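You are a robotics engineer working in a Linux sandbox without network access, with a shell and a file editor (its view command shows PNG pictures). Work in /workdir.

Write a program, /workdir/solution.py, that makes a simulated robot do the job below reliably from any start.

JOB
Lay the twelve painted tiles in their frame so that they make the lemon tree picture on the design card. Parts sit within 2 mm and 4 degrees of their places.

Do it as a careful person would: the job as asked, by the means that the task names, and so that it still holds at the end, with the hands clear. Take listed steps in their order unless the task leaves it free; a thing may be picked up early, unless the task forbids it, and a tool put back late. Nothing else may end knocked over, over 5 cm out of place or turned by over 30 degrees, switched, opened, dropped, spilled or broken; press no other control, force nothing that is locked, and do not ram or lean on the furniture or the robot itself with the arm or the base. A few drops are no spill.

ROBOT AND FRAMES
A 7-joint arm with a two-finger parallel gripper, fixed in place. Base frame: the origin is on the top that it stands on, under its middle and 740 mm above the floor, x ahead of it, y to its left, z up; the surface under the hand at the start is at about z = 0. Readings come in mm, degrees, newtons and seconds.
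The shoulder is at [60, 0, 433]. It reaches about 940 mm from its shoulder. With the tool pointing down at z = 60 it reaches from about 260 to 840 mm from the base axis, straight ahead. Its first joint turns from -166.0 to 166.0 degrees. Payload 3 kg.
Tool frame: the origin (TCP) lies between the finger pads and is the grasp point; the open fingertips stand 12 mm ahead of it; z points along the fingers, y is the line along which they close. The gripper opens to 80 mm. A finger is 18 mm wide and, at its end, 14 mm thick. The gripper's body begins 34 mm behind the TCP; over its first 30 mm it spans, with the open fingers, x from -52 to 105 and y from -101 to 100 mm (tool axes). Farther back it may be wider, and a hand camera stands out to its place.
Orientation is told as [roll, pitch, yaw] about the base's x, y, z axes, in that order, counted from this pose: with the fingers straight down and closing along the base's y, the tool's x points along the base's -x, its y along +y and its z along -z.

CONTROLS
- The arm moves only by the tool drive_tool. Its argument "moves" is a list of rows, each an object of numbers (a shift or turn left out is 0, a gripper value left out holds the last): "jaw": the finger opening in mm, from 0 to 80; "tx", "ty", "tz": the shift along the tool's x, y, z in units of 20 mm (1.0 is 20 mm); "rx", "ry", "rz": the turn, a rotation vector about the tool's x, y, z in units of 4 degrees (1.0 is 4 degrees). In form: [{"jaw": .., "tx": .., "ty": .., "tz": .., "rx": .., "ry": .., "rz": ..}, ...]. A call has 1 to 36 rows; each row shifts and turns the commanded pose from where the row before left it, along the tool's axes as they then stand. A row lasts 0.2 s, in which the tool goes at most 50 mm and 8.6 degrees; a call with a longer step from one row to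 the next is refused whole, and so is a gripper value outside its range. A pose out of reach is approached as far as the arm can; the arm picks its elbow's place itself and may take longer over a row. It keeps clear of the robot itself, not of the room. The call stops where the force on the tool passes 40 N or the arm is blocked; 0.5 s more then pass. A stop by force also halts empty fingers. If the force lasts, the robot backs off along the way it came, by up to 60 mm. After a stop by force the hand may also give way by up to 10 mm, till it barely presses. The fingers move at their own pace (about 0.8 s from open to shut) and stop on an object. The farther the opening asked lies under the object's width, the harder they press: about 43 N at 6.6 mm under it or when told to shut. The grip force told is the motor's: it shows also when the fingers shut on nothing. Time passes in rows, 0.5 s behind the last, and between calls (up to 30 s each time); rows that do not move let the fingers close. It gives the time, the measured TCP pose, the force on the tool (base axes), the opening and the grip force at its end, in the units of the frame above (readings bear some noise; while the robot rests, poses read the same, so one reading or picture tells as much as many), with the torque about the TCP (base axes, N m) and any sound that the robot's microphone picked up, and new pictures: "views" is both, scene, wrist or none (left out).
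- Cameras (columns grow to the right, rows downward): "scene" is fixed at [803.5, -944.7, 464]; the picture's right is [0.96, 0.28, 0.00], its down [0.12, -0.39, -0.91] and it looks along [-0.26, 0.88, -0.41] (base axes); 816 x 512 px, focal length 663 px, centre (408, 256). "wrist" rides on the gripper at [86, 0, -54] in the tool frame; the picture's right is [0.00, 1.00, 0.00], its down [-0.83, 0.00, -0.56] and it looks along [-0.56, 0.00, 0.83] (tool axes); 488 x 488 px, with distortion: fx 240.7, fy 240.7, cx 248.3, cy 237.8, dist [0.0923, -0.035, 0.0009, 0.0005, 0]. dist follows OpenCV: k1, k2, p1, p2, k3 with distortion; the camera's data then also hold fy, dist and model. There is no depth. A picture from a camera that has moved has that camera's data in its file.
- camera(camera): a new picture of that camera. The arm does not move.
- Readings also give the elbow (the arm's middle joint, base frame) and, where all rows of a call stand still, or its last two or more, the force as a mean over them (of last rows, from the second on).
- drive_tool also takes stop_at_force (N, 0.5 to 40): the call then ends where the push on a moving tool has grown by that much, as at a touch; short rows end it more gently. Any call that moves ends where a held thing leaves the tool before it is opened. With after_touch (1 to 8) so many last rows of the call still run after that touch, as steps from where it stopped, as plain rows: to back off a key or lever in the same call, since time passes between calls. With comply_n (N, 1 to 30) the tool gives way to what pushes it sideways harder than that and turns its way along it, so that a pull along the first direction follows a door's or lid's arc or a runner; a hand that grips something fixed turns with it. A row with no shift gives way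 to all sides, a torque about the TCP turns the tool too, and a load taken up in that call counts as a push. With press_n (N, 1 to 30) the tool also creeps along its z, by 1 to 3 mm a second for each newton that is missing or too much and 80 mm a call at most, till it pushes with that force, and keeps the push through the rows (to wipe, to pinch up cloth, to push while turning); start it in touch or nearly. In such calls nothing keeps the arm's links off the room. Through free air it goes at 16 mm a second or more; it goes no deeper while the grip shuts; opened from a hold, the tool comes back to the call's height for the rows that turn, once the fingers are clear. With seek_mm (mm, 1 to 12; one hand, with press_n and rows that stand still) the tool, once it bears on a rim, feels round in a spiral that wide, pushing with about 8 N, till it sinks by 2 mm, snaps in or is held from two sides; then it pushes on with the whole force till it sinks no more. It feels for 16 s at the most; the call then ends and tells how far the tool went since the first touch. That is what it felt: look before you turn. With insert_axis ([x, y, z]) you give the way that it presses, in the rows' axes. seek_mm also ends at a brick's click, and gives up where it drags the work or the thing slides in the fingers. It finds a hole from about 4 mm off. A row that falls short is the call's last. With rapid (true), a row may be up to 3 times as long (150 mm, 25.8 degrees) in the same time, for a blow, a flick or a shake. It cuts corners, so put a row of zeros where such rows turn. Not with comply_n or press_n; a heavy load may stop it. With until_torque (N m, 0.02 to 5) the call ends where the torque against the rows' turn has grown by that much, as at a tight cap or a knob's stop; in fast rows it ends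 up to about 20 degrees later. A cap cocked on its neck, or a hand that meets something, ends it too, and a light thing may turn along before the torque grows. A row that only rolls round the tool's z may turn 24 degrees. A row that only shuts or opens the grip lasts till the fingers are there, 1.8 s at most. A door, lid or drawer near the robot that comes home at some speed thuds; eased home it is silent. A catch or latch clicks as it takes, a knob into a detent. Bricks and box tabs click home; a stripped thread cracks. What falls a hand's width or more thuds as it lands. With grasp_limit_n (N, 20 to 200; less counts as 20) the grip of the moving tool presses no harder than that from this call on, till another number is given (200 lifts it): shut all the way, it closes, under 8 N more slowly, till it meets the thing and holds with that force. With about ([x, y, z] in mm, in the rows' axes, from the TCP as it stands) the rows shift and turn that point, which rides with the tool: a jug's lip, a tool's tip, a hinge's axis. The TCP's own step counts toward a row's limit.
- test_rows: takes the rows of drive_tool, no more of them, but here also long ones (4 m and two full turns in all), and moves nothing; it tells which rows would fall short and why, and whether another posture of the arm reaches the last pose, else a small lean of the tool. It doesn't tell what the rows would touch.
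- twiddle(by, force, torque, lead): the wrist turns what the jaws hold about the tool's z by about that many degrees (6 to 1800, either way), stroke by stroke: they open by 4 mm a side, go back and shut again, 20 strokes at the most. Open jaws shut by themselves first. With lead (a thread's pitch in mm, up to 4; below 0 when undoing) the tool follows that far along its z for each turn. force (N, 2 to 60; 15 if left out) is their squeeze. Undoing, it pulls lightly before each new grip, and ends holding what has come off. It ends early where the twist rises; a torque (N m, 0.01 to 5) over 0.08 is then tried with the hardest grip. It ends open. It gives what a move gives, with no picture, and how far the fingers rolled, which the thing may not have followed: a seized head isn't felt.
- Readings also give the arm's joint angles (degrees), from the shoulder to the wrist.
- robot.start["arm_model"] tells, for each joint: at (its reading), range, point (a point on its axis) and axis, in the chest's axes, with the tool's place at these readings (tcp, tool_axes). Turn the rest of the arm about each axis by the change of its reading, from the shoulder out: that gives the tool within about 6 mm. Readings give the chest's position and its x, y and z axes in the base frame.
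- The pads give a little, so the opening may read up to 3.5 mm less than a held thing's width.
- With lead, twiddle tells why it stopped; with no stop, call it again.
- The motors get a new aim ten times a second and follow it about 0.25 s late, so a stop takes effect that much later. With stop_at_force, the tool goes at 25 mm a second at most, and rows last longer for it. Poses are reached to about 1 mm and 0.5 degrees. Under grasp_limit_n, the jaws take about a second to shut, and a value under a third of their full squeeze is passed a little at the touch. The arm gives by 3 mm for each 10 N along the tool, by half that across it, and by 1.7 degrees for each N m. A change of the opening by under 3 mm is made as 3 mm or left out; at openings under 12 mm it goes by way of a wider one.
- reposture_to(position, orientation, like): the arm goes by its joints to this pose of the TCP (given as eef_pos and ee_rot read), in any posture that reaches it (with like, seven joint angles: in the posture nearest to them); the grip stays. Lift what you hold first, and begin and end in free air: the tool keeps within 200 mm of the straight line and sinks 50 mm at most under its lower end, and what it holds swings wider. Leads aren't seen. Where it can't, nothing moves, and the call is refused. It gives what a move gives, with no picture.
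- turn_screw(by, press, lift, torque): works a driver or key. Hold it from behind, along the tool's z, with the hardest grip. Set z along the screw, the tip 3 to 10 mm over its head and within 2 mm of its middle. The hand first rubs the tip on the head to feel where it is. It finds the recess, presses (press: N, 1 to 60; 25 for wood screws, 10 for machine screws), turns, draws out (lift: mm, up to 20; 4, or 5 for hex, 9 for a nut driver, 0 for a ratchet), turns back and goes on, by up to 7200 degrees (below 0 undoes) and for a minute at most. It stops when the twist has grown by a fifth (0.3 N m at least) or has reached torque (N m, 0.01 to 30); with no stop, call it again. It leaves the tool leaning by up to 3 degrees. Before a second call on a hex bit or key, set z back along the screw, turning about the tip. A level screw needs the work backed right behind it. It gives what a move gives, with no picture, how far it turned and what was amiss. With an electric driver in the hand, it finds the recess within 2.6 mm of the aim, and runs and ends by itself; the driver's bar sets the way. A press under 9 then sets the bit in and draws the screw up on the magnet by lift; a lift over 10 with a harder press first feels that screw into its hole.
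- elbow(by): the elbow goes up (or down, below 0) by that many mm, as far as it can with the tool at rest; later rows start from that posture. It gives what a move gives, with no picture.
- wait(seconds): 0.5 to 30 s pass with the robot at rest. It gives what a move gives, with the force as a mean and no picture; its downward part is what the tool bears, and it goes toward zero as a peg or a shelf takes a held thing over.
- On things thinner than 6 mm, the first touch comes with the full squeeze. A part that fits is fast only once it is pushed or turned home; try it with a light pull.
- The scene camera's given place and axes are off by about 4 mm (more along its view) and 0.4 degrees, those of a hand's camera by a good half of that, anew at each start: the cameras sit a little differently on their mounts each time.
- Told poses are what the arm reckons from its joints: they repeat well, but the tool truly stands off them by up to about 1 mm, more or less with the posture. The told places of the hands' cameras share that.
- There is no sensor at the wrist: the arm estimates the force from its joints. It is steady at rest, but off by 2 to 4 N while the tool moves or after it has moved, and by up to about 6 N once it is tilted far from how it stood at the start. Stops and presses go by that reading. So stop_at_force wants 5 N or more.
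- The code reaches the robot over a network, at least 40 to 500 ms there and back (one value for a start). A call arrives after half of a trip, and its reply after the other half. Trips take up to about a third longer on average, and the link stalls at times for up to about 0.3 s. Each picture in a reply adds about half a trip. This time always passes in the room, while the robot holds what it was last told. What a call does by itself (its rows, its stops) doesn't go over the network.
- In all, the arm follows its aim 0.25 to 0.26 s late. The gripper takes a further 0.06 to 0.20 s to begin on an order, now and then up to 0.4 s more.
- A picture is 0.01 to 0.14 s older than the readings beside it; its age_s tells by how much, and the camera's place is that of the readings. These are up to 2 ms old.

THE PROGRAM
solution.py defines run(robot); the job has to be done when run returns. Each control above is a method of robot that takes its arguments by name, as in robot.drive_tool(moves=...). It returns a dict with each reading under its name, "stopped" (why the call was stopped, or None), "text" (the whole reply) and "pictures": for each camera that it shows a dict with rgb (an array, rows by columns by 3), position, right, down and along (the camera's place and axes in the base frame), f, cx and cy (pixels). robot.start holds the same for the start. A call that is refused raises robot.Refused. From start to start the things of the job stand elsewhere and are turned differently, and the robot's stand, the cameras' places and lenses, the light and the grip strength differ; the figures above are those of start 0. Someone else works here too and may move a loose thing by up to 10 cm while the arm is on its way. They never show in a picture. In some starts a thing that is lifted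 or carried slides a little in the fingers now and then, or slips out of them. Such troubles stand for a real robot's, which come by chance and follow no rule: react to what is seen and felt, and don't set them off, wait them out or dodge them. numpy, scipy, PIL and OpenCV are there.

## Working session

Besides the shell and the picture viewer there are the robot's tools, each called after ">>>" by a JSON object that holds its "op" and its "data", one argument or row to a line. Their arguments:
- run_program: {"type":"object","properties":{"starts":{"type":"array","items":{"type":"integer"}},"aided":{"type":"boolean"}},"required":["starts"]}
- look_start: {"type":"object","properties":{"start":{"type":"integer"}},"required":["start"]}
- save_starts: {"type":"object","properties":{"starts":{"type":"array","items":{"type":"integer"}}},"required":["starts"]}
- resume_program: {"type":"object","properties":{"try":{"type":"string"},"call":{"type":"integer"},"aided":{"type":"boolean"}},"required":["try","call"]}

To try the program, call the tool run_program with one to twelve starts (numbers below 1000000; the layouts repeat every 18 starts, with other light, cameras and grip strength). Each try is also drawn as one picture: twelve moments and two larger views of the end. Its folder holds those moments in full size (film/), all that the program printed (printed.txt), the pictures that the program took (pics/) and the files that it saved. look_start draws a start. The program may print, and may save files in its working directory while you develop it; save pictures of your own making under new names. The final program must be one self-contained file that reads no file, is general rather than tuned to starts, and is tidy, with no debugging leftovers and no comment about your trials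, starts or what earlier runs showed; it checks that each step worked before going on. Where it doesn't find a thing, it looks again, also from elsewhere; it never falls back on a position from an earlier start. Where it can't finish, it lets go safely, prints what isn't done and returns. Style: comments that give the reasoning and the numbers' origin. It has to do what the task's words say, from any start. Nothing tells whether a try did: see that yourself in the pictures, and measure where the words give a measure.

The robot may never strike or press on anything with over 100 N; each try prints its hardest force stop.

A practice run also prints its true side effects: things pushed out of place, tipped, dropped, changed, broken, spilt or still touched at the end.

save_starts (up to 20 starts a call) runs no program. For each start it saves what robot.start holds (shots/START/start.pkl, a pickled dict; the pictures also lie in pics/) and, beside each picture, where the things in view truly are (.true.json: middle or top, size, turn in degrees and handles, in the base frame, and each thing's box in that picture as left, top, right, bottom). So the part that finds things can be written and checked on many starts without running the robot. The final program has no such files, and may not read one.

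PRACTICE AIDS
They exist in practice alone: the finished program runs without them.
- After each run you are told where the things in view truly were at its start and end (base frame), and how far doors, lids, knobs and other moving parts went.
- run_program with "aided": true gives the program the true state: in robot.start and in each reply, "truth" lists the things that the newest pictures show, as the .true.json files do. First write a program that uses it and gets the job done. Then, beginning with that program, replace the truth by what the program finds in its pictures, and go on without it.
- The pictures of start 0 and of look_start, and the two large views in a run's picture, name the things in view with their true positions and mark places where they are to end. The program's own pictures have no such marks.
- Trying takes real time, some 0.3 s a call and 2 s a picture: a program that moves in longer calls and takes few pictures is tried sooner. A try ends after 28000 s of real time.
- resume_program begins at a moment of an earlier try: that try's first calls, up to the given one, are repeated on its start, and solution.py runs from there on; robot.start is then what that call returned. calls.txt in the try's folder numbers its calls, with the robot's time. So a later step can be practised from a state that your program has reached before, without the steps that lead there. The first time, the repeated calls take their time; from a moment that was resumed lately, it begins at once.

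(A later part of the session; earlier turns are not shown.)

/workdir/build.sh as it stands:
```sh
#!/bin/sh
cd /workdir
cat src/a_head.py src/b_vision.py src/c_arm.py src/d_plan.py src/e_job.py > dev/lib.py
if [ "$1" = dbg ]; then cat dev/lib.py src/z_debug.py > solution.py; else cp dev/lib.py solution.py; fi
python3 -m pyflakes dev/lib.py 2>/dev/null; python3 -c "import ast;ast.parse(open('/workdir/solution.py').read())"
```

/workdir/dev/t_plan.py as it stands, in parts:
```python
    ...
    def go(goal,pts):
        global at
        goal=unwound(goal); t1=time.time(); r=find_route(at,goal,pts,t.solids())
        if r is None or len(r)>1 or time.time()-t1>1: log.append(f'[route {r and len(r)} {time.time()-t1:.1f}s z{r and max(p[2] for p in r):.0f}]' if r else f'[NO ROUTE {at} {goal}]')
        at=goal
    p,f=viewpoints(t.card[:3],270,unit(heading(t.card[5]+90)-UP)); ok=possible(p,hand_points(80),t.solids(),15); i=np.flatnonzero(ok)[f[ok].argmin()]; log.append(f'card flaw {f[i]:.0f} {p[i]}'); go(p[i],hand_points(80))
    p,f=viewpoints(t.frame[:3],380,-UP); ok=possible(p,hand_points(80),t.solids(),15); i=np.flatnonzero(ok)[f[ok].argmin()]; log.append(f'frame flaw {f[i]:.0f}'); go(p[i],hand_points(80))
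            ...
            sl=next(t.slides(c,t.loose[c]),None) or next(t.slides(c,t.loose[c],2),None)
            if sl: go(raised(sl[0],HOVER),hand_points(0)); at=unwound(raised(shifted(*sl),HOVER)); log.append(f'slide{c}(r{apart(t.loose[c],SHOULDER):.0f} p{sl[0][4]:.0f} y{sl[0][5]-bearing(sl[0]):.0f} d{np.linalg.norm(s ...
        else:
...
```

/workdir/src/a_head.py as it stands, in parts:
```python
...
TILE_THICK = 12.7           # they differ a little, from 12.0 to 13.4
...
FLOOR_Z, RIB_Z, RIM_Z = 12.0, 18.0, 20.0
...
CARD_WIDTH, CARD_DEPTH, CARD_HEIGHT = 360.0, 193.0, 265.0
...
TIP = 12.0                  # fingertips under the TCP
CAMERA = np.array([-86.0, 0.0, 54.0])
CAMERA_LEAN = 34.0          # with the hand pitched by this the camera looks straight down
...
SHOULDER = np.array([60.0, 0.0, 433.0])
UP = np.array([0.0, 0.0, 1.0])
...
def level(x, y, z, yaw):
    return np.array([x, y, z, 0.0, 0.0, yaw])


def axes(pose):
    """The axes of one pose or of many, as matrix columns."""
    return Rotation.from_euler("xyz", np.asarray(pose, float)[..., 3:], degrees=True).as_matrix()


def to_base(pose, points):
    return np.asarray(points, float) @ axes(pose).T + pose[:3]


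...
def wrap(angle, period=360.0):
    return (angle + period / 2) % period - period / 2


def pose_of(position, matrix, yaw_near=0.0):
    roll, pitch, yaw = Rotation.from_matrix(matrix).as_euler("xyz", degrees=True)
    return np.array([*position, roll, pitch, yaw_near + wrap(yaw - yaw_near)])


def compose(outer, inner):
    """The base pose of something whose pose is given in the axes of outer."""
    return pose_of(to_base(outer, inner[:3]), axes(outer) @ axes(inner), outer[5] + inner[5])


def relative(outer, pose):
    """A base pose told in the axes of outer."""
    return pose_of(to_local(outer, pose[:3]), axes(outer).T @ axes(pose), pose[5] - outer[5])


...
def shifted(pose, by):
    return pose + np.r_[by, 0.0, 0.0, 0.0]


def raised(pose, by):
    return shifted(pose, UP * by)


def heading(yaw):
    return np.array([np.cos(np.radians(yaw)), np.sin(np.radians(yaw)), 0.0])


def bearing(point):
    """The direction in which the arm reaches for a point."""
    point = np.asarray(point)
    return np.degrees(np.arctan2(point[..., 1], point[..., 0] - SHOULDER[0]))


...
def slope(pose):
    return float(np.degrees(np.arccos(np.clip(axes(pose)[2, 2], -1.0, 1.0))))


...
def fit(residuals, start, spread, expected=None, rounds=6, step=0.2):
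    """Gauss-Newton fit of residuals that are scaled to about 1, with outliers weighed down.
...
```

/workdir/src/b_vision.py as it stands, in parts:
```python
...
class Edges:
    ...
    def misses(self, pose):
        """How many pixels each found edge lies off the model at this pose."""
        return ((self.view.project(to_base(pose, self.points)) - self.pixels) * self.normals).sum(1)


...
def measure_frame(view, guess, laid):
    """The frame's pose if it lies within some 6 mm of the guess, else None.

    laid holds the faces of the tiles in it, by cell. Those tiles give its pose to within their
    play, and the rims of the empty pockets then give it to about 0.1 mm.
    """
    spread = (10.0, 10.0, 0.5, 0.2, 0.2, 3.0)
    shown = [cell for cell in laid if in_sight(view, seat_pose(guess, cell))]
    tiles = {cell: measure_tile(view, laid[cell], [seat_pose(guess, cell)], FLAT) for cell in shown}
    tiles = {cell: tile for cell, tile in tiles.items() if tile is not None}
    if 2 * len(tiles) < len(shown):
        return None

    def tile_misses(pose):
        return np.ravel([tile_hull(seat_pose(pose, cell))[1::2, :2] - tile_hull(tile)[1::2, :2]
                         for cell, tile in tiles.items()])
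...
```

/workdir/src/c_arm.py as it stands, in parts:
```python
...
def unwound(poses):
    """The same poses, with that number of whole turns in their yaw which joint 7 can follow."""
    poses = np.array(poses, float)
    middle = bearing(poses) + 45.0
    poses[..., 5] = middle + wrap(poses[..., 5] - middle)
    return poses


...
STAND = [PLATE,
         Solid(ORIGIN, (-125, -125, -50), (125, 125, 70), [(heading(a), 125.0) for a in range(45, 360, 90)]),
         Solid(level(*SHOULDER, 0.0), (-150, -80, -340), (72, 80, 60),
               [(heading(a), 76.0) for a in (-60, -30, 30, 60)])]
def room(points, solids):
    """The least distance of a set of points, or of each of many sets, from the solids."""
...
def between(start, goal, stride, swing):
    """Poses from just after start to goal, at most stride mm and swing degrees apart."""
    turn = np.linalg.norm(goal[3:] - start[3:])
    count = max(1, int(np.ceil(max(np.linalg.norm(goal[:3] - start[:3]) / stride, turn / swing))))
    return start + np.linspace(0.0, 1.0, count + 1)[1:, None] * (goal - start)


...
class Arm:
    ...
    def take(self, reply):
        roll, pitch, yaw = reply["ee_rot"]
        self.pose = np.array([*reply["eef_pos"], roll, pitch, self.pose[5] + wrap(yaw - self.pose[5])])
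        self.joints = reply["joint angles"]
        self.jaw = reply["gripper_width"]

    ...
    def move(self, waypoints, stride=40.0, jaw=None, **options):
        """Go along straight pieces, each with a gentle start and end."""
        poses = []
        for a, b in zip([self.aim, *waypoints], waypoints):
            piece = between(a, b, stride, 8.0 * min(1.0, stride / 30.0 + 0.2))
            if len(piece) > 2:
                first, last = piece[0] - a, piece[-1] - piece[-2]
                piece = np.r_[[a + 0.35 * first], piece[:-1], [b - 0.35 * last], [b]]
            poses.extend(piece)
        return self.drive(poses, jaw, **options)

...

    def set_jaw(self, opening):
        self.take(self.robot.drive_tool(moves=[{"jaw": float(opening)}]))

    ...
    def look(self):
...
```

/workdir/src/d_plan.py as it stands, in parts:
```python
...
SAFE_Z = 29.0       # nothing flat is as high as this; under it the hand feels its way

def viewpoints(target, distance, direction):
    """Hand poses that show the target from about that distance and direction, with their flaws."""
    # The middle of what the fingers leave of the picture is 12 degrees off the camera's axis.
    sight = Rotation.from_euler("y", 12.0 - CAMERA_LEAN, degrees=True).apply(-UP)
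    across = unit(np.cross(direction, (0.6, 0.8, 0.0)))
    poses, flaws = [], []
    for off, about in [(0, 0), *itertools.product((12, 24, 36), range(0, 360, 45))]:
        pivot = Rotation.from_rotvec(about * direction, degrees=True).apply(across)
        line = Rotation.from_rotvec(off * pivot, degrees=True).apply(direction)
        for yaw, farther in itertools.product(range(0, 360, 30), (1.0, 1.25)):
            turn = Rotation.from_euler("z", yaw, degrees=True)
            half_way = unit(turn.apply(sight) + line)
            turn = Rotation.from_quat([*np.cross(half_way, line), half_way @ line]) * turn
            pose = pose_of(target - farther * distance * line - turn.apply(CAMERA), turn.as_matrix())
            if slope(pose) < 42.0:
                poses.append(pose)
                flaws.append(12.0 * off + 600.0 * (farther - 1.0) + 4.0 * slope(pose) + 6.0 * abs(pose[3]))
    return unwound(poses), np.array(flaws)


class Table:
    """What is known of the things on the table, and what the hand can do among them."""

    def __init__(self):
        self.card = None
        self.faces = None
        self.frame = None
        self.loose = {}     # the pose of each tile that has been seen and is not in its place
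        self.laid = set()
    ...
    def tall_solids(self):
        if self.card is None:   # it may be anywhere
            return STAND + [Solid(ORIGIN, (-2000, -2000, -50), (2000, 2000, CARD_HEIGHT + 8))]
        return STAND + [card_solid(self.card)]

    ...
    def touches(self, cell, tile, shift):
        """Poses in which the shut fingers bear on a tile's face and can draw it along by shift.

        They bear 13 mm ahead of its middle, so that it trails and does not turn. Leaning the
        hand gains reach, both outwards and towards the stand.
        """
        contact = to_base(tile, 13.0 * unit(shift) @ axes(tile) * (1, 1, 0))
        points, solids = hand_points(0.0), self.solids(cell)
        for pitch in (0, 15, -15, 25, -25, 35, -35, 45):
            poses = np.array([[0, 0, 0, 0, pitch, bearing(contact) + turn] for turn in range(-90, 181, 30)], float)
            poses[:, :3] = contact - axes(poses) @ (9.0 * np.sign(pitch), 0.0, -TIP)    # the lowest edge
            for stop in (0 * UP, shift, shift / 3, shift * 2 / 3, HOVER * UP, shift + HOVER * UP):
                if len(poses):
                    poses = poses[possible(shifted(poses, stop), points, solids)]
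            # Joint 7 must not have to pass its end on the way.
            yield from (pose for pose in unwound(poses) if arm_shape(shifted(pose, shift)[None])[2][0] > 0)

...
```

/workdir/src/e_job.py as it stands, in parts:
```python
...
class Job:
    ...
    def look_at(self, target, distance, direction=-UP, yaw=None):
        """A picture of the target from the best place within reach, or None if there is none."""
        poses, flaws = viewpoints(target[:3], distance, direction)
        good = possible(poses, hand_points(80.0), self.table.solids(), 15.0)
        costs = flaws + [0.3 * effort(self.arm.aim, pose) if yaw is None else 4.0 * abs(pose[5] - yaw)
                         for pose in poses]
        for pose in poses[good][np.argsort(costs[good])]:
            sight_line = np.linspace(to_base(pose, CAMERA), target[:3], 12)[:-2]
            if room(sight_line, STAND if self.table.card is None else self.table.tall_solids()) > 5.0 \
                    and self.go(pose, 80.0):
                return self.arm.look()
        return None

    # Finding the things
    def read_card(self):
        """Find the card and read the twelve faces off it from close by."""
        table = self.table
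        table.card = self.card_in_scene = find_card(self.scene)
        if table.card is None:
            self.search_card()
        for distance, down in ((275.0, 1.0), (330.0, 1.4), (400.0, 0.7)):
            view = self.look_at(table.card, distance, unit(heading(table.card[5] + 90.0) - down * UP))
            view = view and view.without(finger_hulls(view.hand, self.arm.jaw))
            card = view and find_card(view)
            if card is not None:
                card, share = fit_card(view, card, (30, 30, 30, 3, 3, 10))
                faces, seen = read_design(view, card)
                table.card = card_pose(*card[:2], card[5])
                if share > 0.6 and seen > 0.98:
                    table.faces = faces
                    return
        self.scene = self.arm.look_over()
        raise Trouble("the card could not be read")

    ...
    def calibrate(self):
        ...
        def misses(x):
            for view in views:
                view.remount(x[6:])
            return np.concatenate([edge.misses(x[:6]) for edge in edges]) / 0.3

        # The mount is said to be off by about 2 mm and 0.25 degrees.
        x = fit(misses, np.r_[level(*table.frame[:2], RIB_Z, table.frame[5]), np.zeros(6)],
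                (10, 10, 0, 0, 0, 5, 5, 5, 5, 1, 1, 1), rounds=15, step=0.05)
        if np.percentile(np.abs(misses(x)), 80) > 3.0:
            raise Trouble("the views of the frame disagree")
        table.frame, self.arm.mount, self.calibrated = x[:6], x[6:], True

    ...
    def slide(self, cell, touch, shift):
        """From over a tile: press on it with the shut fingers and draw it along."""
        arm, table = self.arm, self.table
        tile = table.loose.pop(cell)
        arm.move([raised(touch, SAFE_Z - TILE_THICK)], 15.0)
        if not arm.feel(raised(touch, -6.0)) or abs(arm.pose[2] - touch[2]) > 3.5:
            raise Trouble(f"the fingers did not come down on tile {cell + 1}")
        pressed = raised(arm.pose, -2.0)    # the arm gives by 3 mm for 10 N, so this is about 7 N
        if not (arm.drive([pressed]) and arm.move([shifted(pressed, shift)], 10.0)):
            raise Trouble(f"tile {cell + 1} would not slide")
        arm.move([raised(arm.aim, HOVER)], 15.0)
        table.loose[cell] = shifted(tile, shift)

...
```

```bash
cd /workdir && cp -r src src_bak1 && python3 - <<'EOF'
import re
def sub(path, old, new):
    s = open(path).read()
    assert s.count(old) == 1, (path, old, s.count(old))
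    open(path, 'w').write(s.replace(old, new))

sub('src/a_head.py', '''def pose_of(position, matrix, yaw_near=0.0):
    roll, pitch, yaw = Rotation.from_matrix(matrix).as_euler("xyz", degrees=True)
    return np.array([*position, roll, pitch, yaw_near + wrap(yaw - yaw_near)])
''', '''def pose_of(position, matrix, yaw_near=0.0):
    angles = Rotation.from_matrix(matrix).as_euler("xyz", degrees=True)
    angles[..., 2] = yaw_near + wrap(angles[..., 2] - yaw_near)
    return np.concatenate([position, angles], -1)


def spin(vector):
    return Rotation.from_rotvec(vector, degrees=True)


def leaning(position, lean, yaw):
    """Poses that are turned by yaw and then leant by a rotation vector in the base's axes."""
    return pose_of(position, (spin(lean) * spin(np.multiply.outer(yaw, UP))).as_matrix(), yaw)
''')
sub('src/a_head.py', '''    return np.array([np.cos(np.radians(yaw)), np.sin(np.radians(yaw)), 0.0])
''', '''    angle = np.radians(yaw)
    return np.stack([np.cos(angle), np.sin(angle), np.zeros_like(angle)], -1)
''')
sub('src/a_head.py', '''    return float(np.degrees(np.arccos(np.clip(axes(pose)[2, 2], -1.0, 1.0))))
''', '''    return np.degrees(np.arccos(np.clip(axes(pose)[..., 2, 2], -1.0, 1.0)))
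''')
sub('src/c_arm.py', '''    turn = np.linalg.norm(goal[3:] - start[3:])
    count = max(1, int(np.ceil(max(np.linalg.norm(goal[:3] - start[:3]) / stride, turn / swing))))
    return start + np.linspace(0.0, 1.0, count + 1)[1:, None] * (goal - start)
''', '''    # The lean is blended in the base's axes, so that it does not swing round with the yaw.
    a, b = (np.r_[pose[:3], (Rotation.from_matrix(axes(pose)) * spin(-pose[5] * UP)).as_rotvec(degrees=True), pose[5]]
            for pose in (start, goal))
    turn = np.linalg.norm(b[3:] - a[3:])
    count = max(1, int(np.ceil(max(np.linalg.norm(b[:3] - a[:3]) / stride, turn / swing))))
    blend = a + np.linspace(0.0, 1.0, count + 1)[1:, None] * (b - a)
    return leaning(blend[:, :3], blend[:, 3:6], blend[:, 6])
''')
sub('src/c_arm.py', '''8.0 * min(1.0, stride / 30.0 + 0.2))''', '''7.5 * min(1.0, stride / 30.0 + 0.2))''')
sub('src/c_arm.py', '''    def set_jaw(self, opening):''', '''    def unwind(self):
        """Take the plain posture, elbow up and forearm unturned, with the hand where it is."""
        turn = bearing(self.pose)
        self.take(self.robot.reposture_to(
            position=list(map(float, self.pose[:3])), orientation=list(map(float, wrap(self.pose[3:]))),
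            like=[float(turn), self.joints[1], 0.0, self.joints[3], 0.0, 45.0, float(turn - self.pose[5])]))
        self.aim = self.pose.copy()

    def set_jaw(self, opening):''')

s = open('src/d_plan.py').read()
a = s.index('def viewpoints'); b = s.index('class Table')
s = s[:a] + '''def outward_lean(points, angle):
    """The lean that points the fingers away from the arm's foot by angle, at these points.

    The hand never leans sideways. Near the straight wrist, that would flip the forearm over.
    """
    return np.asarray(angle, float)[..., None] * heading(bearing(points) - 90.0)


def viewpoints(target, distance, direction):
    """Hand poses that show the target from about that distance and direction, with their flaws."""
    # The middle of what the fingers leave of the picture is 12 degrees off the camera's axis.
    sight = spin((0.0, 12.0 - CAMERA_LEAN, 0.0)).apply(-UP)
    lean, yaw, farther = np.transpose(list(itertools.product(range(-40, 41, 10), range(0, 360, 15), (1.0, 1.25))))
    places = np.tile(target, (len(yaw), 1))
    for _ in range(3):      # the lean's direction depends on the place, and the place on the lean
        frames = axes(leaning(places, outward_lean(places, lean), yaw))
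        places = target - frames @ CAMERA - distance * farther[:, None] * (frames @ sight)
    off = np.degrees(np.arccos(np.clip(frames @ sight @ direction, -1.0, 1.0)))
    return unwound(pose_of(places, frames)), 0.3 * off ** 2 + 600.0 * (farther - 1.0) + 15.0 * np.abs(lean)


''' + s[b:]
open('src/d_plan.py', 'w').write(s)

sub('src/d_plan.py', '''        for pitch in (0, 15, -15, 25, -25, 35, -35, 45):
            poses = np.array([[0, 0, 0, 0, pitch, bearing(contact) + turn] for turn in range(-90, 181, 30)], float)
            poses[:, :3] = contact - axes(poses) @ (9.0 * np.sign(pitch), 0.0, -TIP)    # the lowest edge
''', '''        yaws = bearing(contact) + np.array([0.0, 90.0, -90.0, 180.0, 45.0, -45.0, 135.0])
        for lean in (0, 15, -15, 25, -25, 35, -35, -45):
            poses = leaning(np.zeros((len(yaws), 3)), outward_lean(contact + shift / 2, lean), yaws)
            # It is the lowest edge or corner of the fingertips that bears on the tile.
            poses[:, :3] = contact - np.einsum("nij,nj->ni", axes(poses),
                                               np.sign(axes(poses)[:, 2].round(2)) * (-9.0, -14.0, -TIP))
''')

sub('src/b_vision.py', '''    spread = (10.0, 10.0, 0.5, 0.2, 0.2, 3.0)
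''', '''    guess, spread = level(*guess[:2], RIB_Z, guess[5]), (10.0, 10.0, 0.5, 0.2, 0.2, 3.0)
''')

sub('src/e_job.py', '''        for pose in poses[good][np.argsort(costs[good])]:
            sight_line = np.linspace(to_base(pose, CAMERA), target[:3], 12)[:-2]
            if room(sight_line, STAND if self.table.card is None else self.table.tall_solids()) > 5.0 \\
                    and self.go(pose, 80.0):
                return self.arm.look()
        return None
''', '''        cameras = poses[:, :3] + axes(poses) @ CAMERA
        sight_lines = np.linspace(cameras, target[:3], 12, axis=1)[:, :-2]
        good &= room(sight_lines, STAND if self.table.card is None else self.table.tall_solids()) > 5.0
        if any(self.go(pose, 80.0) for pose in poses[good][np.argsort(costs[good])][:12]):
            return self.arm.look()
        return None

    def straighten(self):
        """Set the arm straight if it has wound itself up.

        It shares each turn of the hand between joints 5 and 7, so joint 5 swings by up to
        70 degrees, and it creeps further with time. Reposturing takes no heed of the room,
        so it is done over the card's height.
        """
        arm = self.arm
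        if abs(arm.joints[4] - 0.43 * (bearing(arm.pose) - arm.pose[5] + 45.0)) < 40.0:
            return
        home = level(*(SHOULDER + 450.0 * heading(bearing(arm.pose)))[:2], CARD_HEIGHT + 110.0, arm.pose[5])
        if self.go(home):
            arm.unwind()
            self.go(level(*home[:3], bearing(home) + 45.0))
            arm.unwind()
''')
sub('src/e_job.py', '''            return np.concatenate([edge.misses(x[:6]) for edge in edges]) / 0.3

        # The mount is said to be off by about 2 mm and 0.25 degrees.
        x = fit(misses, np.r_[level(*table.frame[:2], RIB_Z, table.frame[5]), np.zeros(6)],
                (10, 10, 0, 0, 0, 5, 5, 5, 5, 1, 1, 1), rounds=15, step=0.05)
        if np.percentile(np.abs(misses(x)), 80) > 3.0:''', '''            return np.concatenate([edge.misses(x[:6]) for edge in edges])

        # The mount is said to be off by about 2 mm and 0.25 degrees. The edges are sharp to a
        # fraction of a pixel, but all edges of a view share the arm's error, hence their low weight.
        x = fit(lambda x: misses(x) / 3.0, np.r_[level(*table.frame[:2], RIB_Z, table.frame[5]), np.zeros(6)],
                (10, 10, 0, 0, 0, 5, 3, 3, 3, 0.2, 0.2, 0.2), rounds=15, step=0.05)
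        print("  calibration misses", np.percentile(np.abs(misses(x)), [50, 80, 95]).round(2).tolist())
        if np.percentile(np.abs(misses(x)), 80) > 1.5:''')
sub('src/e_job.py', '''        arm.move([raised(touch, SAFE_Z - TILE_THICK)], 15.0)
        if not''', '''        if not''')
sub('src/e_job.py', '''arm.move([shifted(pressed, shift)], 10.0)):''', '''arm.move([shifted(pressed, shift)], 5.0, stop_at_force=20.0)):''')
sub('src/e_job.py', '''        table = self.table
        # A tile that lies on the frame is in the way of the others.''', '''        table = self.table
        self.straighten()
        # A tile that lies on the frame is in the way of the others.''')
sub('src/e_job.py', '''((275.0, 1.0), (330.0, 1.4), (400.0, 0.7))''', '''((300.0, 1.4), (350.0, 1.4), (420.0, 0.8))''')
EOF
sed -i 's/viewpoints(t.card\[:3\],270,unit(heading(t.card\[5\]+90)-UP))/viewpoints(t.card[:3],300,unit(heading(t.card[5]+90)-1.4*UP))/; s/p{sl\[0\]\[4\]:.0f}/p{slope(sl[0]):.0f}/' dev/t_plan.py
./build.sh dbg && timeout 550 python3 dev/t_plan.py
```

```text
0 6.6s card flaw 56 [725.   1. 351.   0.   0.  45.] frame flaw 145 4d 8d 6d 9d 11d 5s 10s slide0(r831 p25 y-1 d80) 0d slide1(r202 p15 y4 d115) 1s slide2(r821 p25 y90 d80) 2s [route 3 0.2s z70] slide3(r500 p0 y-45 d25) [route 3 0.2s z64] 3d slide7(r270 p0 y-0 d50) 7s
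1 5.7s card flaw 56 [ 342. -102.  351.    0.    0.   90.] frame flaw 145 9d 6d 0d 10s 4d 3d 1d [route 2 0.2s z66] [route 2 0.1s z66] 5s 11d 8s 2s slide7(r178 p25 y177 d155) 7s
2 7.2s card flaw 55 [416. 501. 351.   0.   0.  90.] frame flaw 145 3d 4d 10d 8d 7d [route 2 0.1s z64] [route 2 0.1s z64] 1d 2d slide0(r780 p15 y-0 d25) 0s slide5(r811 p25 y91 d80) 5s slide6(r232 p15 y3 d115) 6s [route 2 0.3s z70] slide9(r481 p0 y-90 d25) [route 2 0.2s z66] 9s [route 2 0.2s z70] slide11(r275 p0 y135 d50) 11s
3 6.5s card flaw 57 [689.  49. 351.   0.   0.  45.] frame flaw 145 10d 6s [route 2 0.1s z64] [route 2 0.1s z64] 0d 11d 5d 9s 8d 7s 4s slide1(r259 p0 y0 d50) 1s slide2(r823 p25 y89 d80) 2s slide3(r132 p35 y3 d200) 3s
4 6.7s card flaw 55 [691. -56. 351.   0.   0. -45.] frame flaw 145 10d 4d 9d 6d 3d 2s 8s 1d 0s slide5(r238 p15 y3 d80) 5s slide7(r819 p25 y-1 d80) 7s slide11(r784 p15 y-1 d50) 11s
5 6.7s card flaw 58 [664.  67. 351.   0.   0.  45.] frame flaw 145 9d 6d 8d 1d [route 2 0.1s z64] [route 2 0.2s z64] 7d 5s 10s 4s 3d slide0(r811 p25 y-1 d80) 0s [route 2 0.3s z70] slide2(r773 p0 y90 d25) 2s slide11(r207 p15 y4 d115) 11s
6 5.6s card flaw 55 [594. 124. 351.   0.   0.  45.] frame flaw 145 0d [route 2 0.1s z64] [route 2 0.1s z64] 2d 9d 8d 7d 5d 10d 3s 4s slide1(r131 p35 y2 d200) 1s slide6(r268 p0 y0 d50) 6s slide11(r256 p15 y-3 d50) 11s
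7 15.5s card flaw 55 [582.   9. 351.   0.   0.  45.] frame flaw 145 0d 5d 6d 11d 8d 2d 10s [route 2 0.1s z66] [route 2 0.1s z66] 4s [route 2 0.2s z66] [route 3 0.3s z66] 7s slide1(r173 p35 y1 d80) slide1(r196 p25 y44 d250) 1s [route 2 0.1s z70] slide3(r265 p0 y0 d50) [route 2 0.1s z66] 3s slide9(r245 p15 y-3 d80) [route 3 0.2s z72] [route 2 0.1s z66] 9s
8 6.8s card flaw 55 [337. 503. 351.   0.   0.  90.] frame flaw 145 [route 2 0.1s z64] 9d 2d 10s 0d [route 3 0.2s z66] [route 2 0.1s z66] 6s 5s 8d 4s [route 3 0.1s z75] slide1(r166 p45 y2 d200) 1s [route 2 0.1s z70] slide3(r276 p0 y180 d80) 3d [route 2 0.2s z73] slide7(r298 p25 y178 d25) [route 2 0.1s z66] 7s [route 3 0.1s z72] slide11(r264 p15 y177 d80) [route 2 0.1s z66] 11s
9 7.9s card flaw 55 [ 491. -430.  351.    0.    0.   -0.] frame flaw 145 4d 11d 5d 7s 8d [route 2 0.1s z66] [route 2 0.2s z66] 9s 0s 2d slide1(r141 p35 y2 d200) 1s slide3(r202 p15 y176 d115) 3s slide6(r201 p25 y2 d155) 6s slide10(r808 p15 y90 d80) 10s
10 4.4s card flaw 55 [700.  -5. 351.   0.   0.  45.] frame flaw 145 11d 4d 9d 3d 7d 5s 8s slide0(r801 p15 y90 d50) 0s slide1(r205 p15 y0 d115) 1s slide2(r820 p25 y-1 d80) 2d slide6(r268 p0 y0 d50) 6s slide10(r781 p15 y-0 d25) 10s
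11 7.9s card flaw 55 [ 462. -456.  351.    0.    0.    0.] frame flaw 145 6d 0d 11d 8d [route 2 0.1s z66] [route 2 0.1s z66] 7s 4s 10s slide1(r247 p15 y-3 d115) 1d slide2(r788 p15 y89 d50) 2s slide3(r262 p0 y0 d50) 3s slide5(r806 p15 y-0 d50) 5s slide9(r190 p25 y-3 d155) 9s
12 7.2s card flaw 55 [303. 234. 351.   0.   0. 135.] frame flaw 145 10d 5d 1d 11d 3d 2d 4s slide0(r468 p0 y0 d25) 0s slide6(r233 p15 y-3 d80) 6s slide7(r247 p15 y0 d80) 7s slide8(r778 p15 y-0 d25) 8s slide9(r203 p25 y-0 d250) slide9(r253 p15 y3 d80) 9s
13 7.1s card flaw 56 [519. 528. 351.   0.   0.  90.] frame flaw 145 3d 10d 8d 4d 5d [route 2 0.1s z64] 7d 9s slide0(r791 p15 y-1 d50) 0d [route 3 0.2s z70] slide1(r268 p0 y180 d50) [route 2 0.1s z66] 1s slide2(r797 p15 y-0 d50) 2d slide6(r182 p25 y3 d155) 6s slide11(r320 p0 y180 d25) [route 2 0.1s z66] 11s
14 7.2s card flaw 55 [508. -96. 351.   0.   0. -90.] frame flaw 145 6d 3d 4d 2s 10s 9d 7s 1d slide0(r118 p45 y-5 d250) 0s slide5(r298 p0 y180 d50) 5s slide8(r258 p0 y-0 d50) 8s slide11(r802 p15 y-0 d50) 11s
15 9.3s card flaw 55 [628.   3. 351.   0.   0.  45.] frame flaw 145 3d 2d 1d 11d 0d 4s slide5(r812 p15 y-1 d80) 5s slide6(r210 p15 y-3 d115) 6s slide7(r217 p15 y177 d115) [route 2 0.1s z66] 7s slide8(r785 p15 y-1 d50) 8s slide9(r153 p35 y-4 d155) 9s [route 2 0.1s z70] slide10(r742 p0 y90 d25) [route 2 0.2s z66] 10s
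16 5.7s card flaw 56 [635. 119. 351.   0.   0.  45.] frame flaw 145 2d 5d 9d 7d 10d 4d 3s 0s 8s 11s slide1(r266 p0 y0 d50) 1s slide6(r135 p35 y2 d200) 6s
17 6.6s card flaw 57 [619. 104. 351.   0.   0.  60.] frame flaw 145 8d 2d [route 2 0.1s z64] [route 2 0.1s z64] 7d 10d 5d 4s 9s 0d 3s slide1(r373 p0 y0 d25) 1s slide6(r191 p25 y-4 d155) 6s slide11(r217 p15 y-3 d115) 11s
```

>>> {"op": "run_program", "data": {
  "starts": [0]
}}

```text
start 0: the program ran to its end; ended at 1261 s after 833 calls; force stops 2, the hardest at 40 N; side effects: none; picture: runs/010_start0/film.png
truly, at the start (base frame, mm): tile frame middle [534.0, -112.0, 10.0], turned 46.0 degrees; painted tile middle [809.0, -359.0, 6.0], turned 31.0 degrees; painted tile middle [260.0, -29.0, 6.0], turned -82.0 degrees; painted tile middle [839.0, -259.0, 6.0], turned 136.0 degrees; painted tile middle [536.0, 153.0, 6.0], turned -55.0 degrees; painted tile middle [584.0, -339.0, 6.0], turned 32.0 degrees; painted tile middle [671.0, -369.0, 6.0], turned -134.0 degrees; painted tile middle [339.0, -91.0, 6.0], turned 50.0 degrees; painted tile middle [291.0, 140.0, 6.0], turned 22.0 degrees; painted tile middle [739.0, -212.0, 7.0], turned 89.0 degrees; painted tile middle [386.0, 29.0, 7.0], turned -78.0 degrees; painted tile middle [500.0, -427.0, 7.0], turned -124.0 degrees; painted tile middle [412.0, 132.0, 7.0], turned 131.0 degrees; design card middle [763.0, 46.0, 133.0], turned -41.0 degrees
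truly, at the end (base frame, mm): tile frame middle [517.0, -132.0, 10.0], turned 43.0 degrees; painted tile middle [413.0, -147.0, 18.0], turned 42.0 degrees; painted tile middle [456.0, -109.0, 18.0], turned 43.0 degrees; painted tile middle [499.0, -70.0, 18.0], turned 43.0 degrees; painted tile middle [541.0, -31.0, 18.0], turned 42.0 degrees; painted tile middle [453.0, -191.0, 18.0], turned 42.0 degrees; painted tile middle [495.0, -151.0, 18.0], turned 43.0 degrees; painted tile middle [538.0, -112.0, 18.0], turned 42.0 degrees; painted tile middle [581.0, -73.0, 18.0], turned 42.0 degrees; painted tile middle [492.0, -233.0, 19.0], turned 43.0 degrees; painted tile middle [534.0, -194.0, 19.0], turned 43.0 degrees; painted tile middle [577.0, -155.0, 19.0], turned 42.0 degrees; painted tile middle [620.0, -116.0, 19.0], turned 42.0 degrees; design card middle [763.0, 46.0, 133.0], turned -41.0 degrees
 [] []
    [1134s] look 120 at [472.1  34.1  65.5   0.4   0.1 -47.8] q [ 20  34  -6 143  49   4  14]
Looking again: tile 8 is not where it was.
    [1138s] look 121 at [432.1  73.8 298.7  -0.2   0.  -44.8] q [ 51 -21 -43 158 -22  40  72]
  [1138s] find_frame [] True [ 517.  -132.5   17.9   -0.    -0.1   42.3]
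  [1138s] note_tiles [] [7] []
    [1153s] look 122 at [472.6  34.9  65.5   0.1  -0.1 132.2] q [   3   32    0  147   -6    1 -123]
  [1161s] take [7] True (52.8, array([472. ,  34.2,  12.7,   0. ,   0. ,  42.7]))
    [1163s] look 123 at [548.2 -36.2  66.5   0.    0.  132.6] q [  -9   37    3  133  -10   10 -129]
  [1163s] find_frame [] True [ 516.5 -133.5   18.1    0.    -0.1   42.3]
  tile 8 held [  0.2  -0.3  -8.    0.    0.  -89.9] stops 16.7 off [ 0.1 -1.   4.7  0.   0.  -0.1] grip 8.3
    [1173s] look 124 at [547.2 -37.7  65.9  -0.1   0.1 132.2] q [ -10   37    3  134  -12   10 -128]
  tile 8 lies [ 0.2 -0.2  0.9 -0.6 -0.1 -0.3]
  slide tile 1 [ 808. -342.   27.    0.  -25.  -26.] by [-57.  57.   0.]
    [1196s] look 125 at [ 751.  -305.8   64.3   -0.2    0.   -58.9] q [ -6  75 -29  60  35  54  21]
  [1204s] take [0] True (52.8, array([ 754.6, -303.4,   12.7,    0. ,    0. ,   30.8]))
    [1207s] look 126 at [ 445.9 -186.9   66.    -0.1    0.   -47.6] q [ -1  36 -15 140  56  10 -21]
  [1207s] find_frame [] False [ 516.5 -133.5   18.1    0.    -0.1   42.3]
Looking again: the frame is not where it was.
    [1224s] look 127 at [ 396.2 -158.5  298.3    0.1   -0.2  -29.9] q [ 13 -22 -41 159 -23  40  21]
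  [1224s] find_frame [] True [ 517.  -132.9   17.5   -0.1   -0.1   42.4]
  [1224s] note_tiles [] [] []
    [1236s] look 128 at [ 334.7 -216.9   66.1    0.1    0.1   42.4] q [-38  30   0 157   3  -7 -83]
  [1244s] take [0] True (52.8, array([ 336. , -217.1,   12.7,    0. ,    0. , -317.6]))
    [1247s] look 129 at [ 450.7 -115.1   64.6   -0.1   -0.3   42.4] q [-15  32   0 148  10  -1 -66]
  [1247s] find_frame [] True [ 516.6 -133.7   18.5    0.2    0.2   42.6]
  tile 1 held [ 0.2 -0.3 -8.5  0.   0.  -0.2] stops 15.2 off [0.4 0.3 3.2 0.  0.2 0.3] grip 8.3
    [1257s] look 130 at [ 450.4 -115.3   65.4   -0.2   -0.3   42.4] q [-15  32   0 148   8  -1 -66]
  tile 1 lies [-0.4  0.6 -0.2 -0.  -1.8 -0.1]
    [1261s] look 131 at [ 467.1 -162.3  298.9   -0.3   -0.1   30.1] q [-11  -6 -11 148  -2  38 -50]
  [1261s] find_frame [] True [ 516.9 -132.9   18.    -0.    -0.    42.4]
  [1261s] note_tiles [] [] []
Done: all twelve tiles lie in the frame as on the card.
```

```bash
cd /workdir && grep -c . runs/010_start0/printed.txt && grep -E "calibr|tile [0-9]+ (held|lies)|Looking|STOP|slide|REFUSED|inspect" runs/010_start0/printed.txt | cut -c1-170
```

```text
350
  calibration misses [0.19, 0.33, 0.49]
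  [53s] calibrate [] None ([1.22, 1.03, 2.36, 0.04, 0.01, -0.0], array([ 534.4, -114. ,   18. ,    0. ,    0. ,   46.5]))
Looking again: the frame is not where it was.
  tile 5 held [ 0.6 -0.3 -5.9  0.   0.   0.5] stops 16.2 off [ 0.5  0.3  4.2  0.1  0.3 -0.1] grip 6.3
  tile 5 lies [-1.2 -0.5  0.6  1.  -0.4 -0. ]
  tile 7 held [  1.2  -0.3  -7.4   0.    0.  -89.7] stops 17.7 off [-0.7 -0.1  5.7  0.   0.4 -0.1] grip 6.3
  tile 7 held [  1.1  -0.1  -7.3   0.    0.  -89.8] stops 17.0 off [-0.2 -0.5  5.   0.1 -0.3  0.3] grip 6.3
  tile 7 lies [ 0.2  0.3  0.7 -0.9  0.1  0.1]
  tile 9 held [ -1.3  -0.   -5.6   0.    0.  -89.8] stops 17.0 off [-0.4  0.   5.  -0.1  0.  -0.3] grip 6.3
  tile 9 lies [-0.5 -1.8  1.1  3.5  0.8  0.5]
  [198s] inspect [8] None {4, 6}
  [211s] inspect [8] None {4, 6}
  [224s] inspect [8] None {4, 6}
Looking again: the grip on tile 9 failed.
  [241s] inspect [8] None {4, 6}
  tile 11 held [ -0.7  -0.2  -8.    0.    0.  -90.1] stops 18.2 off [ 0.1 -1.1  6.2  0.   0.   0. ] grip 6.3
  tile 11 held [ -0.7  -0.2  -8.    0.    0.  -90.1] stops 17.2 off [ 0.2 -0.2  5.2  0.1  0.   0.1] grip 6.3
  tile 11 held [ -0.7  -0.1  -8.    0.    0.  -90.2] stops 17.2 off [-0.1 -0.6  5.2 -0.1  0.1 -0.1] grip 6.3
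  tile 11 held [ -0.8  -0.1  -7.9   0.    0.  -90. ] stops 17.1 off [-0.1  0.2  5.1 -0.1  0.3  0.1] grip 6.3
  tile 11 lies [-0.1 -1.3  1.7  3.2 -0.9  0.3]
  [307s] inspect [10] None {4, 6}
  [320s] inspect [10] None {4, 6}
  [333s] inspect [10] None {4, 6}
Looking again: tile 11 is not where it was.
  [344s] inspect [10] None {4, 6}
  tile 10 held [  0.1  -0.2  -4.5   0.    0.  -89.8] stops 20.0 off [ 0.1 -0.7  8.  -0.1 -0.1  0.4] grip 6.3
  tile 10 held [  0.1  -0.2  -4.6   0.    0.  -89.9] stops 20.2 off [-0.1 -0.2  8.2 -0.1  0.2 -0.1] grip 6.3
  tile 10 held [  0.1  -0.2  -4.6   0.    0.  -89.9] stops 20.2 off [-0.2  0.4  8.2 -0.1  0.  -0.1] grip 6.3
  tile 10 held [ -3.3  -0.7  -1.9  -1.7   2.8 -85.8] stops 24.3 off [-0.1 -0.9 12.3  0.3  0.2  0.1] grip 6.3
  tile 10 held [  0.1  -0.1  -4.5   0.    0.  -89.9] stops 20.0 off [ 0.6 -0.6  8.  -0.2 -0.1 -0.1] grip 6.3
Looking again: tile 10 does not go into its pocket.
  [424s] inspect [8] None {8, 4, 6}
  [427s] inspect [10] None {8, 4, 6}
Looking again: tile 10 is not where it was.
  [439s] inspect [10] None {8, 4, 6}
    STOP stopped in row 1: the force on the tool passed its limit at 40 N (the readings are from after the stop); the commanded pose is now the measured one [ 586.9 -146.
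Looking again: the grip on tile 11 failed.
  [457s] inspect [10] None {8, 4, 6}
  tile 10 held [   5.8    1.9  -14.7   -4.9    1.2 -270.5] stops 15.5 off [ 0.4 -0.2  3.6  0.1 -0.  -0.2] grip 8.3
  tile 10 lies [-0.1  3.1  4.9  7.8 -0.2  1. ]
  [494s] inspect [9] None {8, 4, 6}
Looking again: the fingers did not come down on tile 10.
  [511s] inspect [9] None {8, 4, 6}
  [513s] inspect [10] None {8, 4, 6}
  tile 6 held [ 0.1 -0.1 -6.3  0.   0.  -0. ] stops 17.6 off [ 0.5 -0.1  5.6 -0.1 -0.2 -0. ] grip 6.3
  tile 6 held [ 0.  -0.1 -6.3  0.   0.  -0.1] stops 17.8 off [-0.6 -0.3  5.8 -0.1  0.  -0.1] grip 6.3
  tile 6 held [-0.2 -0.4 -6.2  0.   0.   0. ] stops 18.1 off [ 0.  -0.6  6.1  0.1  0.3  0.1] grip 6.3
  tile 6 held [ 0.1 -0.1 -6.3  0.   0.  -0.2] stops 18.1 off [-0.3  0.2  6.1 -0.2 -0.1 -0.2] grip 6.3
  tile 6 held [-0.2 -0.5 -6.4  0.   0.   0.4] stops 17.7 off [-0.5  0.4  5.7 -0.2 -0.1  0.2] grip 6.3
Looking again: tile 6 does not go into its pocket.
  tile 6 held [  0.1  -0.3  -8.1   0.    0.  -89.7] stops 16.9 off [-0.1 -0.3  4.9  0.   0.  -0.1] grip 8.3
  tile 6 lies [ 0.1  0.6  0.8 -1.3  0.6  0.3]
  tile 12 held [-1.5 -0.2 -4.8  0.   0.   0.1] stops 17.3 off [ 0.6  0.   5.3  0.3  0.  -0.1] grip 6.3
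  tile 12 held [-1.5 -0.2 -4.7  0.   0.  -0. ] stops 17.5 off [-0.  -0.5  5.5 -0.1  0.3  0.2] grip 6.3
  tile 12 held [-1.6 -0.2 -4.7  0.   0.  -0.1] stops 14.6 off [-0.  -0.2  2.6 -0.3 -0.3 -0.2] grip 6.3
  tile 12 lies [-1.  -0.3  1.2  0.3 -1.2 -0.3]
Looking again: tile 8 is not where it was.
  slide tile 2 [264. -44.  27.  -0.  15.  -8.] by [115.   0.   0.]
  tile 2 held [ -0.4  -0.2  -5.4   0.    0.  -90.5] stops 15.5 off [ 0.4 -1.   3.5  0.1  0.  -0.1] grip 6.3
  tile 2 lies [ 0.  -0.4  0.6  2.9  0.7  0.2]
  slide tile 4 [536. 164.  25.   0.   0. -26.] by [ 0. 25.  0.]
Looking again: tile 4 is not where it was.
Looking again: tile 4 is not where it was.
Looking again: tile 4 is not where it was.
  slide tile 4 [543. 186.  25.   0.   0. -24.] by [12. 22.  0.]
  slide tile 4 [538. 203.  25.   0.   0. -67.] by [-22.  12.   0.]
  slide tile 4 [515. 206.  25.   0.   0. 114.] by [-24.  -6.   0.]
    STOP stopped in row 1: the force on the tool passed its limit at 40 N (the readings are from after the stop); the commanded pose is now the measured one [514.6 205.7 
Looking again: tile 4 would not slide.
  [852s] inspect [9] None {1, 4, 5, 6, 8, 9, 11}
  [854s] inspect [10] None {1, 4, 5, 6, 8, 9, 10, 11}
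  slide tile 4 [517. 224.  25.   0.   0. 116.] by [-6. 24.  0.]
Looking again: tile 4 is not where it was.
  tile 4 held [  0.1  -0.2  -6.    0.    0.  -90. ] stops 15.9 off [ 0.6 -0.5  3.9 -0.3  0.   0.2] grip 6.3
  tile 4 lies [-0.  -0.6  0.5 -0.4  0.6 -0.1]
  slide tile 3 [ 840. -247.   30.  -25.   -1.   72.] by [-57.  57.   0.]
  tile 3 held [   2.1   -0.1   -8.7    0.     0.  -269.8] stops 16.4 off [-0.5  0.   4.4 -0.1  0.2 -0.2] grip 8.3
Looking again: tile 3 is not in its pocket.
  [966s] inspect [2] None {1, 3, 4, 5, 6, 8, 9, 10, 11}
  slide tile 8 [304. 140.  25.   0.   0.  30.] by [50.  0.  0.]
  tile 8 held [-0.3 -0.3 -7.   0.   0.   0.2] stops 18.4 off [ 0.1 -0.3  6.4 -0.  -0.1  0.1] grip 8.3
  tile 8 held [-0.3 -0.3 -7.   0.   0.   0.2] stops 18.8 off [ 0.  -0.   6.8 -0.1 -0.1  0. ] grip 8.3
  tile 8 held [-0.4 -0.4 -6.9  0.   0.   0.3] stops 18.6 off [-0.2 -0.6  6.6  0.   0.2 -0.2] grip 8.3
  tile 8 held [-0.4 -0.4 -7.   0.   0.   0.3] stops 18.2 off [ 0.1 -0.5  6.2 -0.5  0.  -0.1] grip 8.3
  tile 8 held [-0.4 -0.3 -7.   0.   0.   0.2] stops 18.4 off [-0.3 -0.6  6.4  0.1  0.1  0.2] grip 8.3
Looking again: tile 8 does not go into its pocket.
  [1062s] inspect [2] None {1, 2, 3, 4, 5, 6, 8, 9, 10, 11}
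  tile 8 held [  -0.7   -0.2   -7.9    0.     0.  -270.4] stops 18.5 off [ 0.2  0.4  6.5 -0.1 -0.2  0. ] grip 8.3
  tile 8 held [  -0.6   -0.3   -7.9    0.     0.  -270.4] stops 17.8 off [-0.4  0.4  5.8  0.1  0.3 -0.3] grip 8.3
  tile 8 held [  -0.6   -0.3   -7.8    0.     0.  -270.4] stops 18.4 off [-0.   0.2  6.4  0.2  0.   0.1] grip 8.3
  tile 8 held [  -0.6   -0.3   -7.8    0.     0.  -270.3] stops 18.3 off [-0.  -0.3  6.3 -0.1 -0.1 -0.3] grip 8.3
  tile 8 held [  -0.7   -0.3   -7.8    0.     0.  -270.2] stops 17.5 off [-0.3  0.5  5.5  0.  -0.1  0.4] grip 8.3
Looking again: tile 8 does not go into its pocket.
Looking again: tile 8 is not where it was.
  tile 8 held [  0.2  -0.3  -8.    0.    0.  -89.9] stops 16.7 off [ 0.1 -1.   4.7  0.   0.  -0.1] grip 8.3
  tile 8 lies [ 0.2 -0.2  0.9 -0.6 -0.1 -0.3]
  slide tile 1 [ 808. -342.   27.    0.  -25.  -26.] by [-57.  57.   0.]
Looking again: the frame is not where it was.
  tile 1 held [ 0.2 -0.3 -8.5  0.   0.  -0.2] stops 15.2 off [0.4 0.3 3.2 0.  0.2 0.3] grip 8.3
  tile 1 lies [-0.4  0.6 -0.2 -0.  -1.8 -0.1]
```

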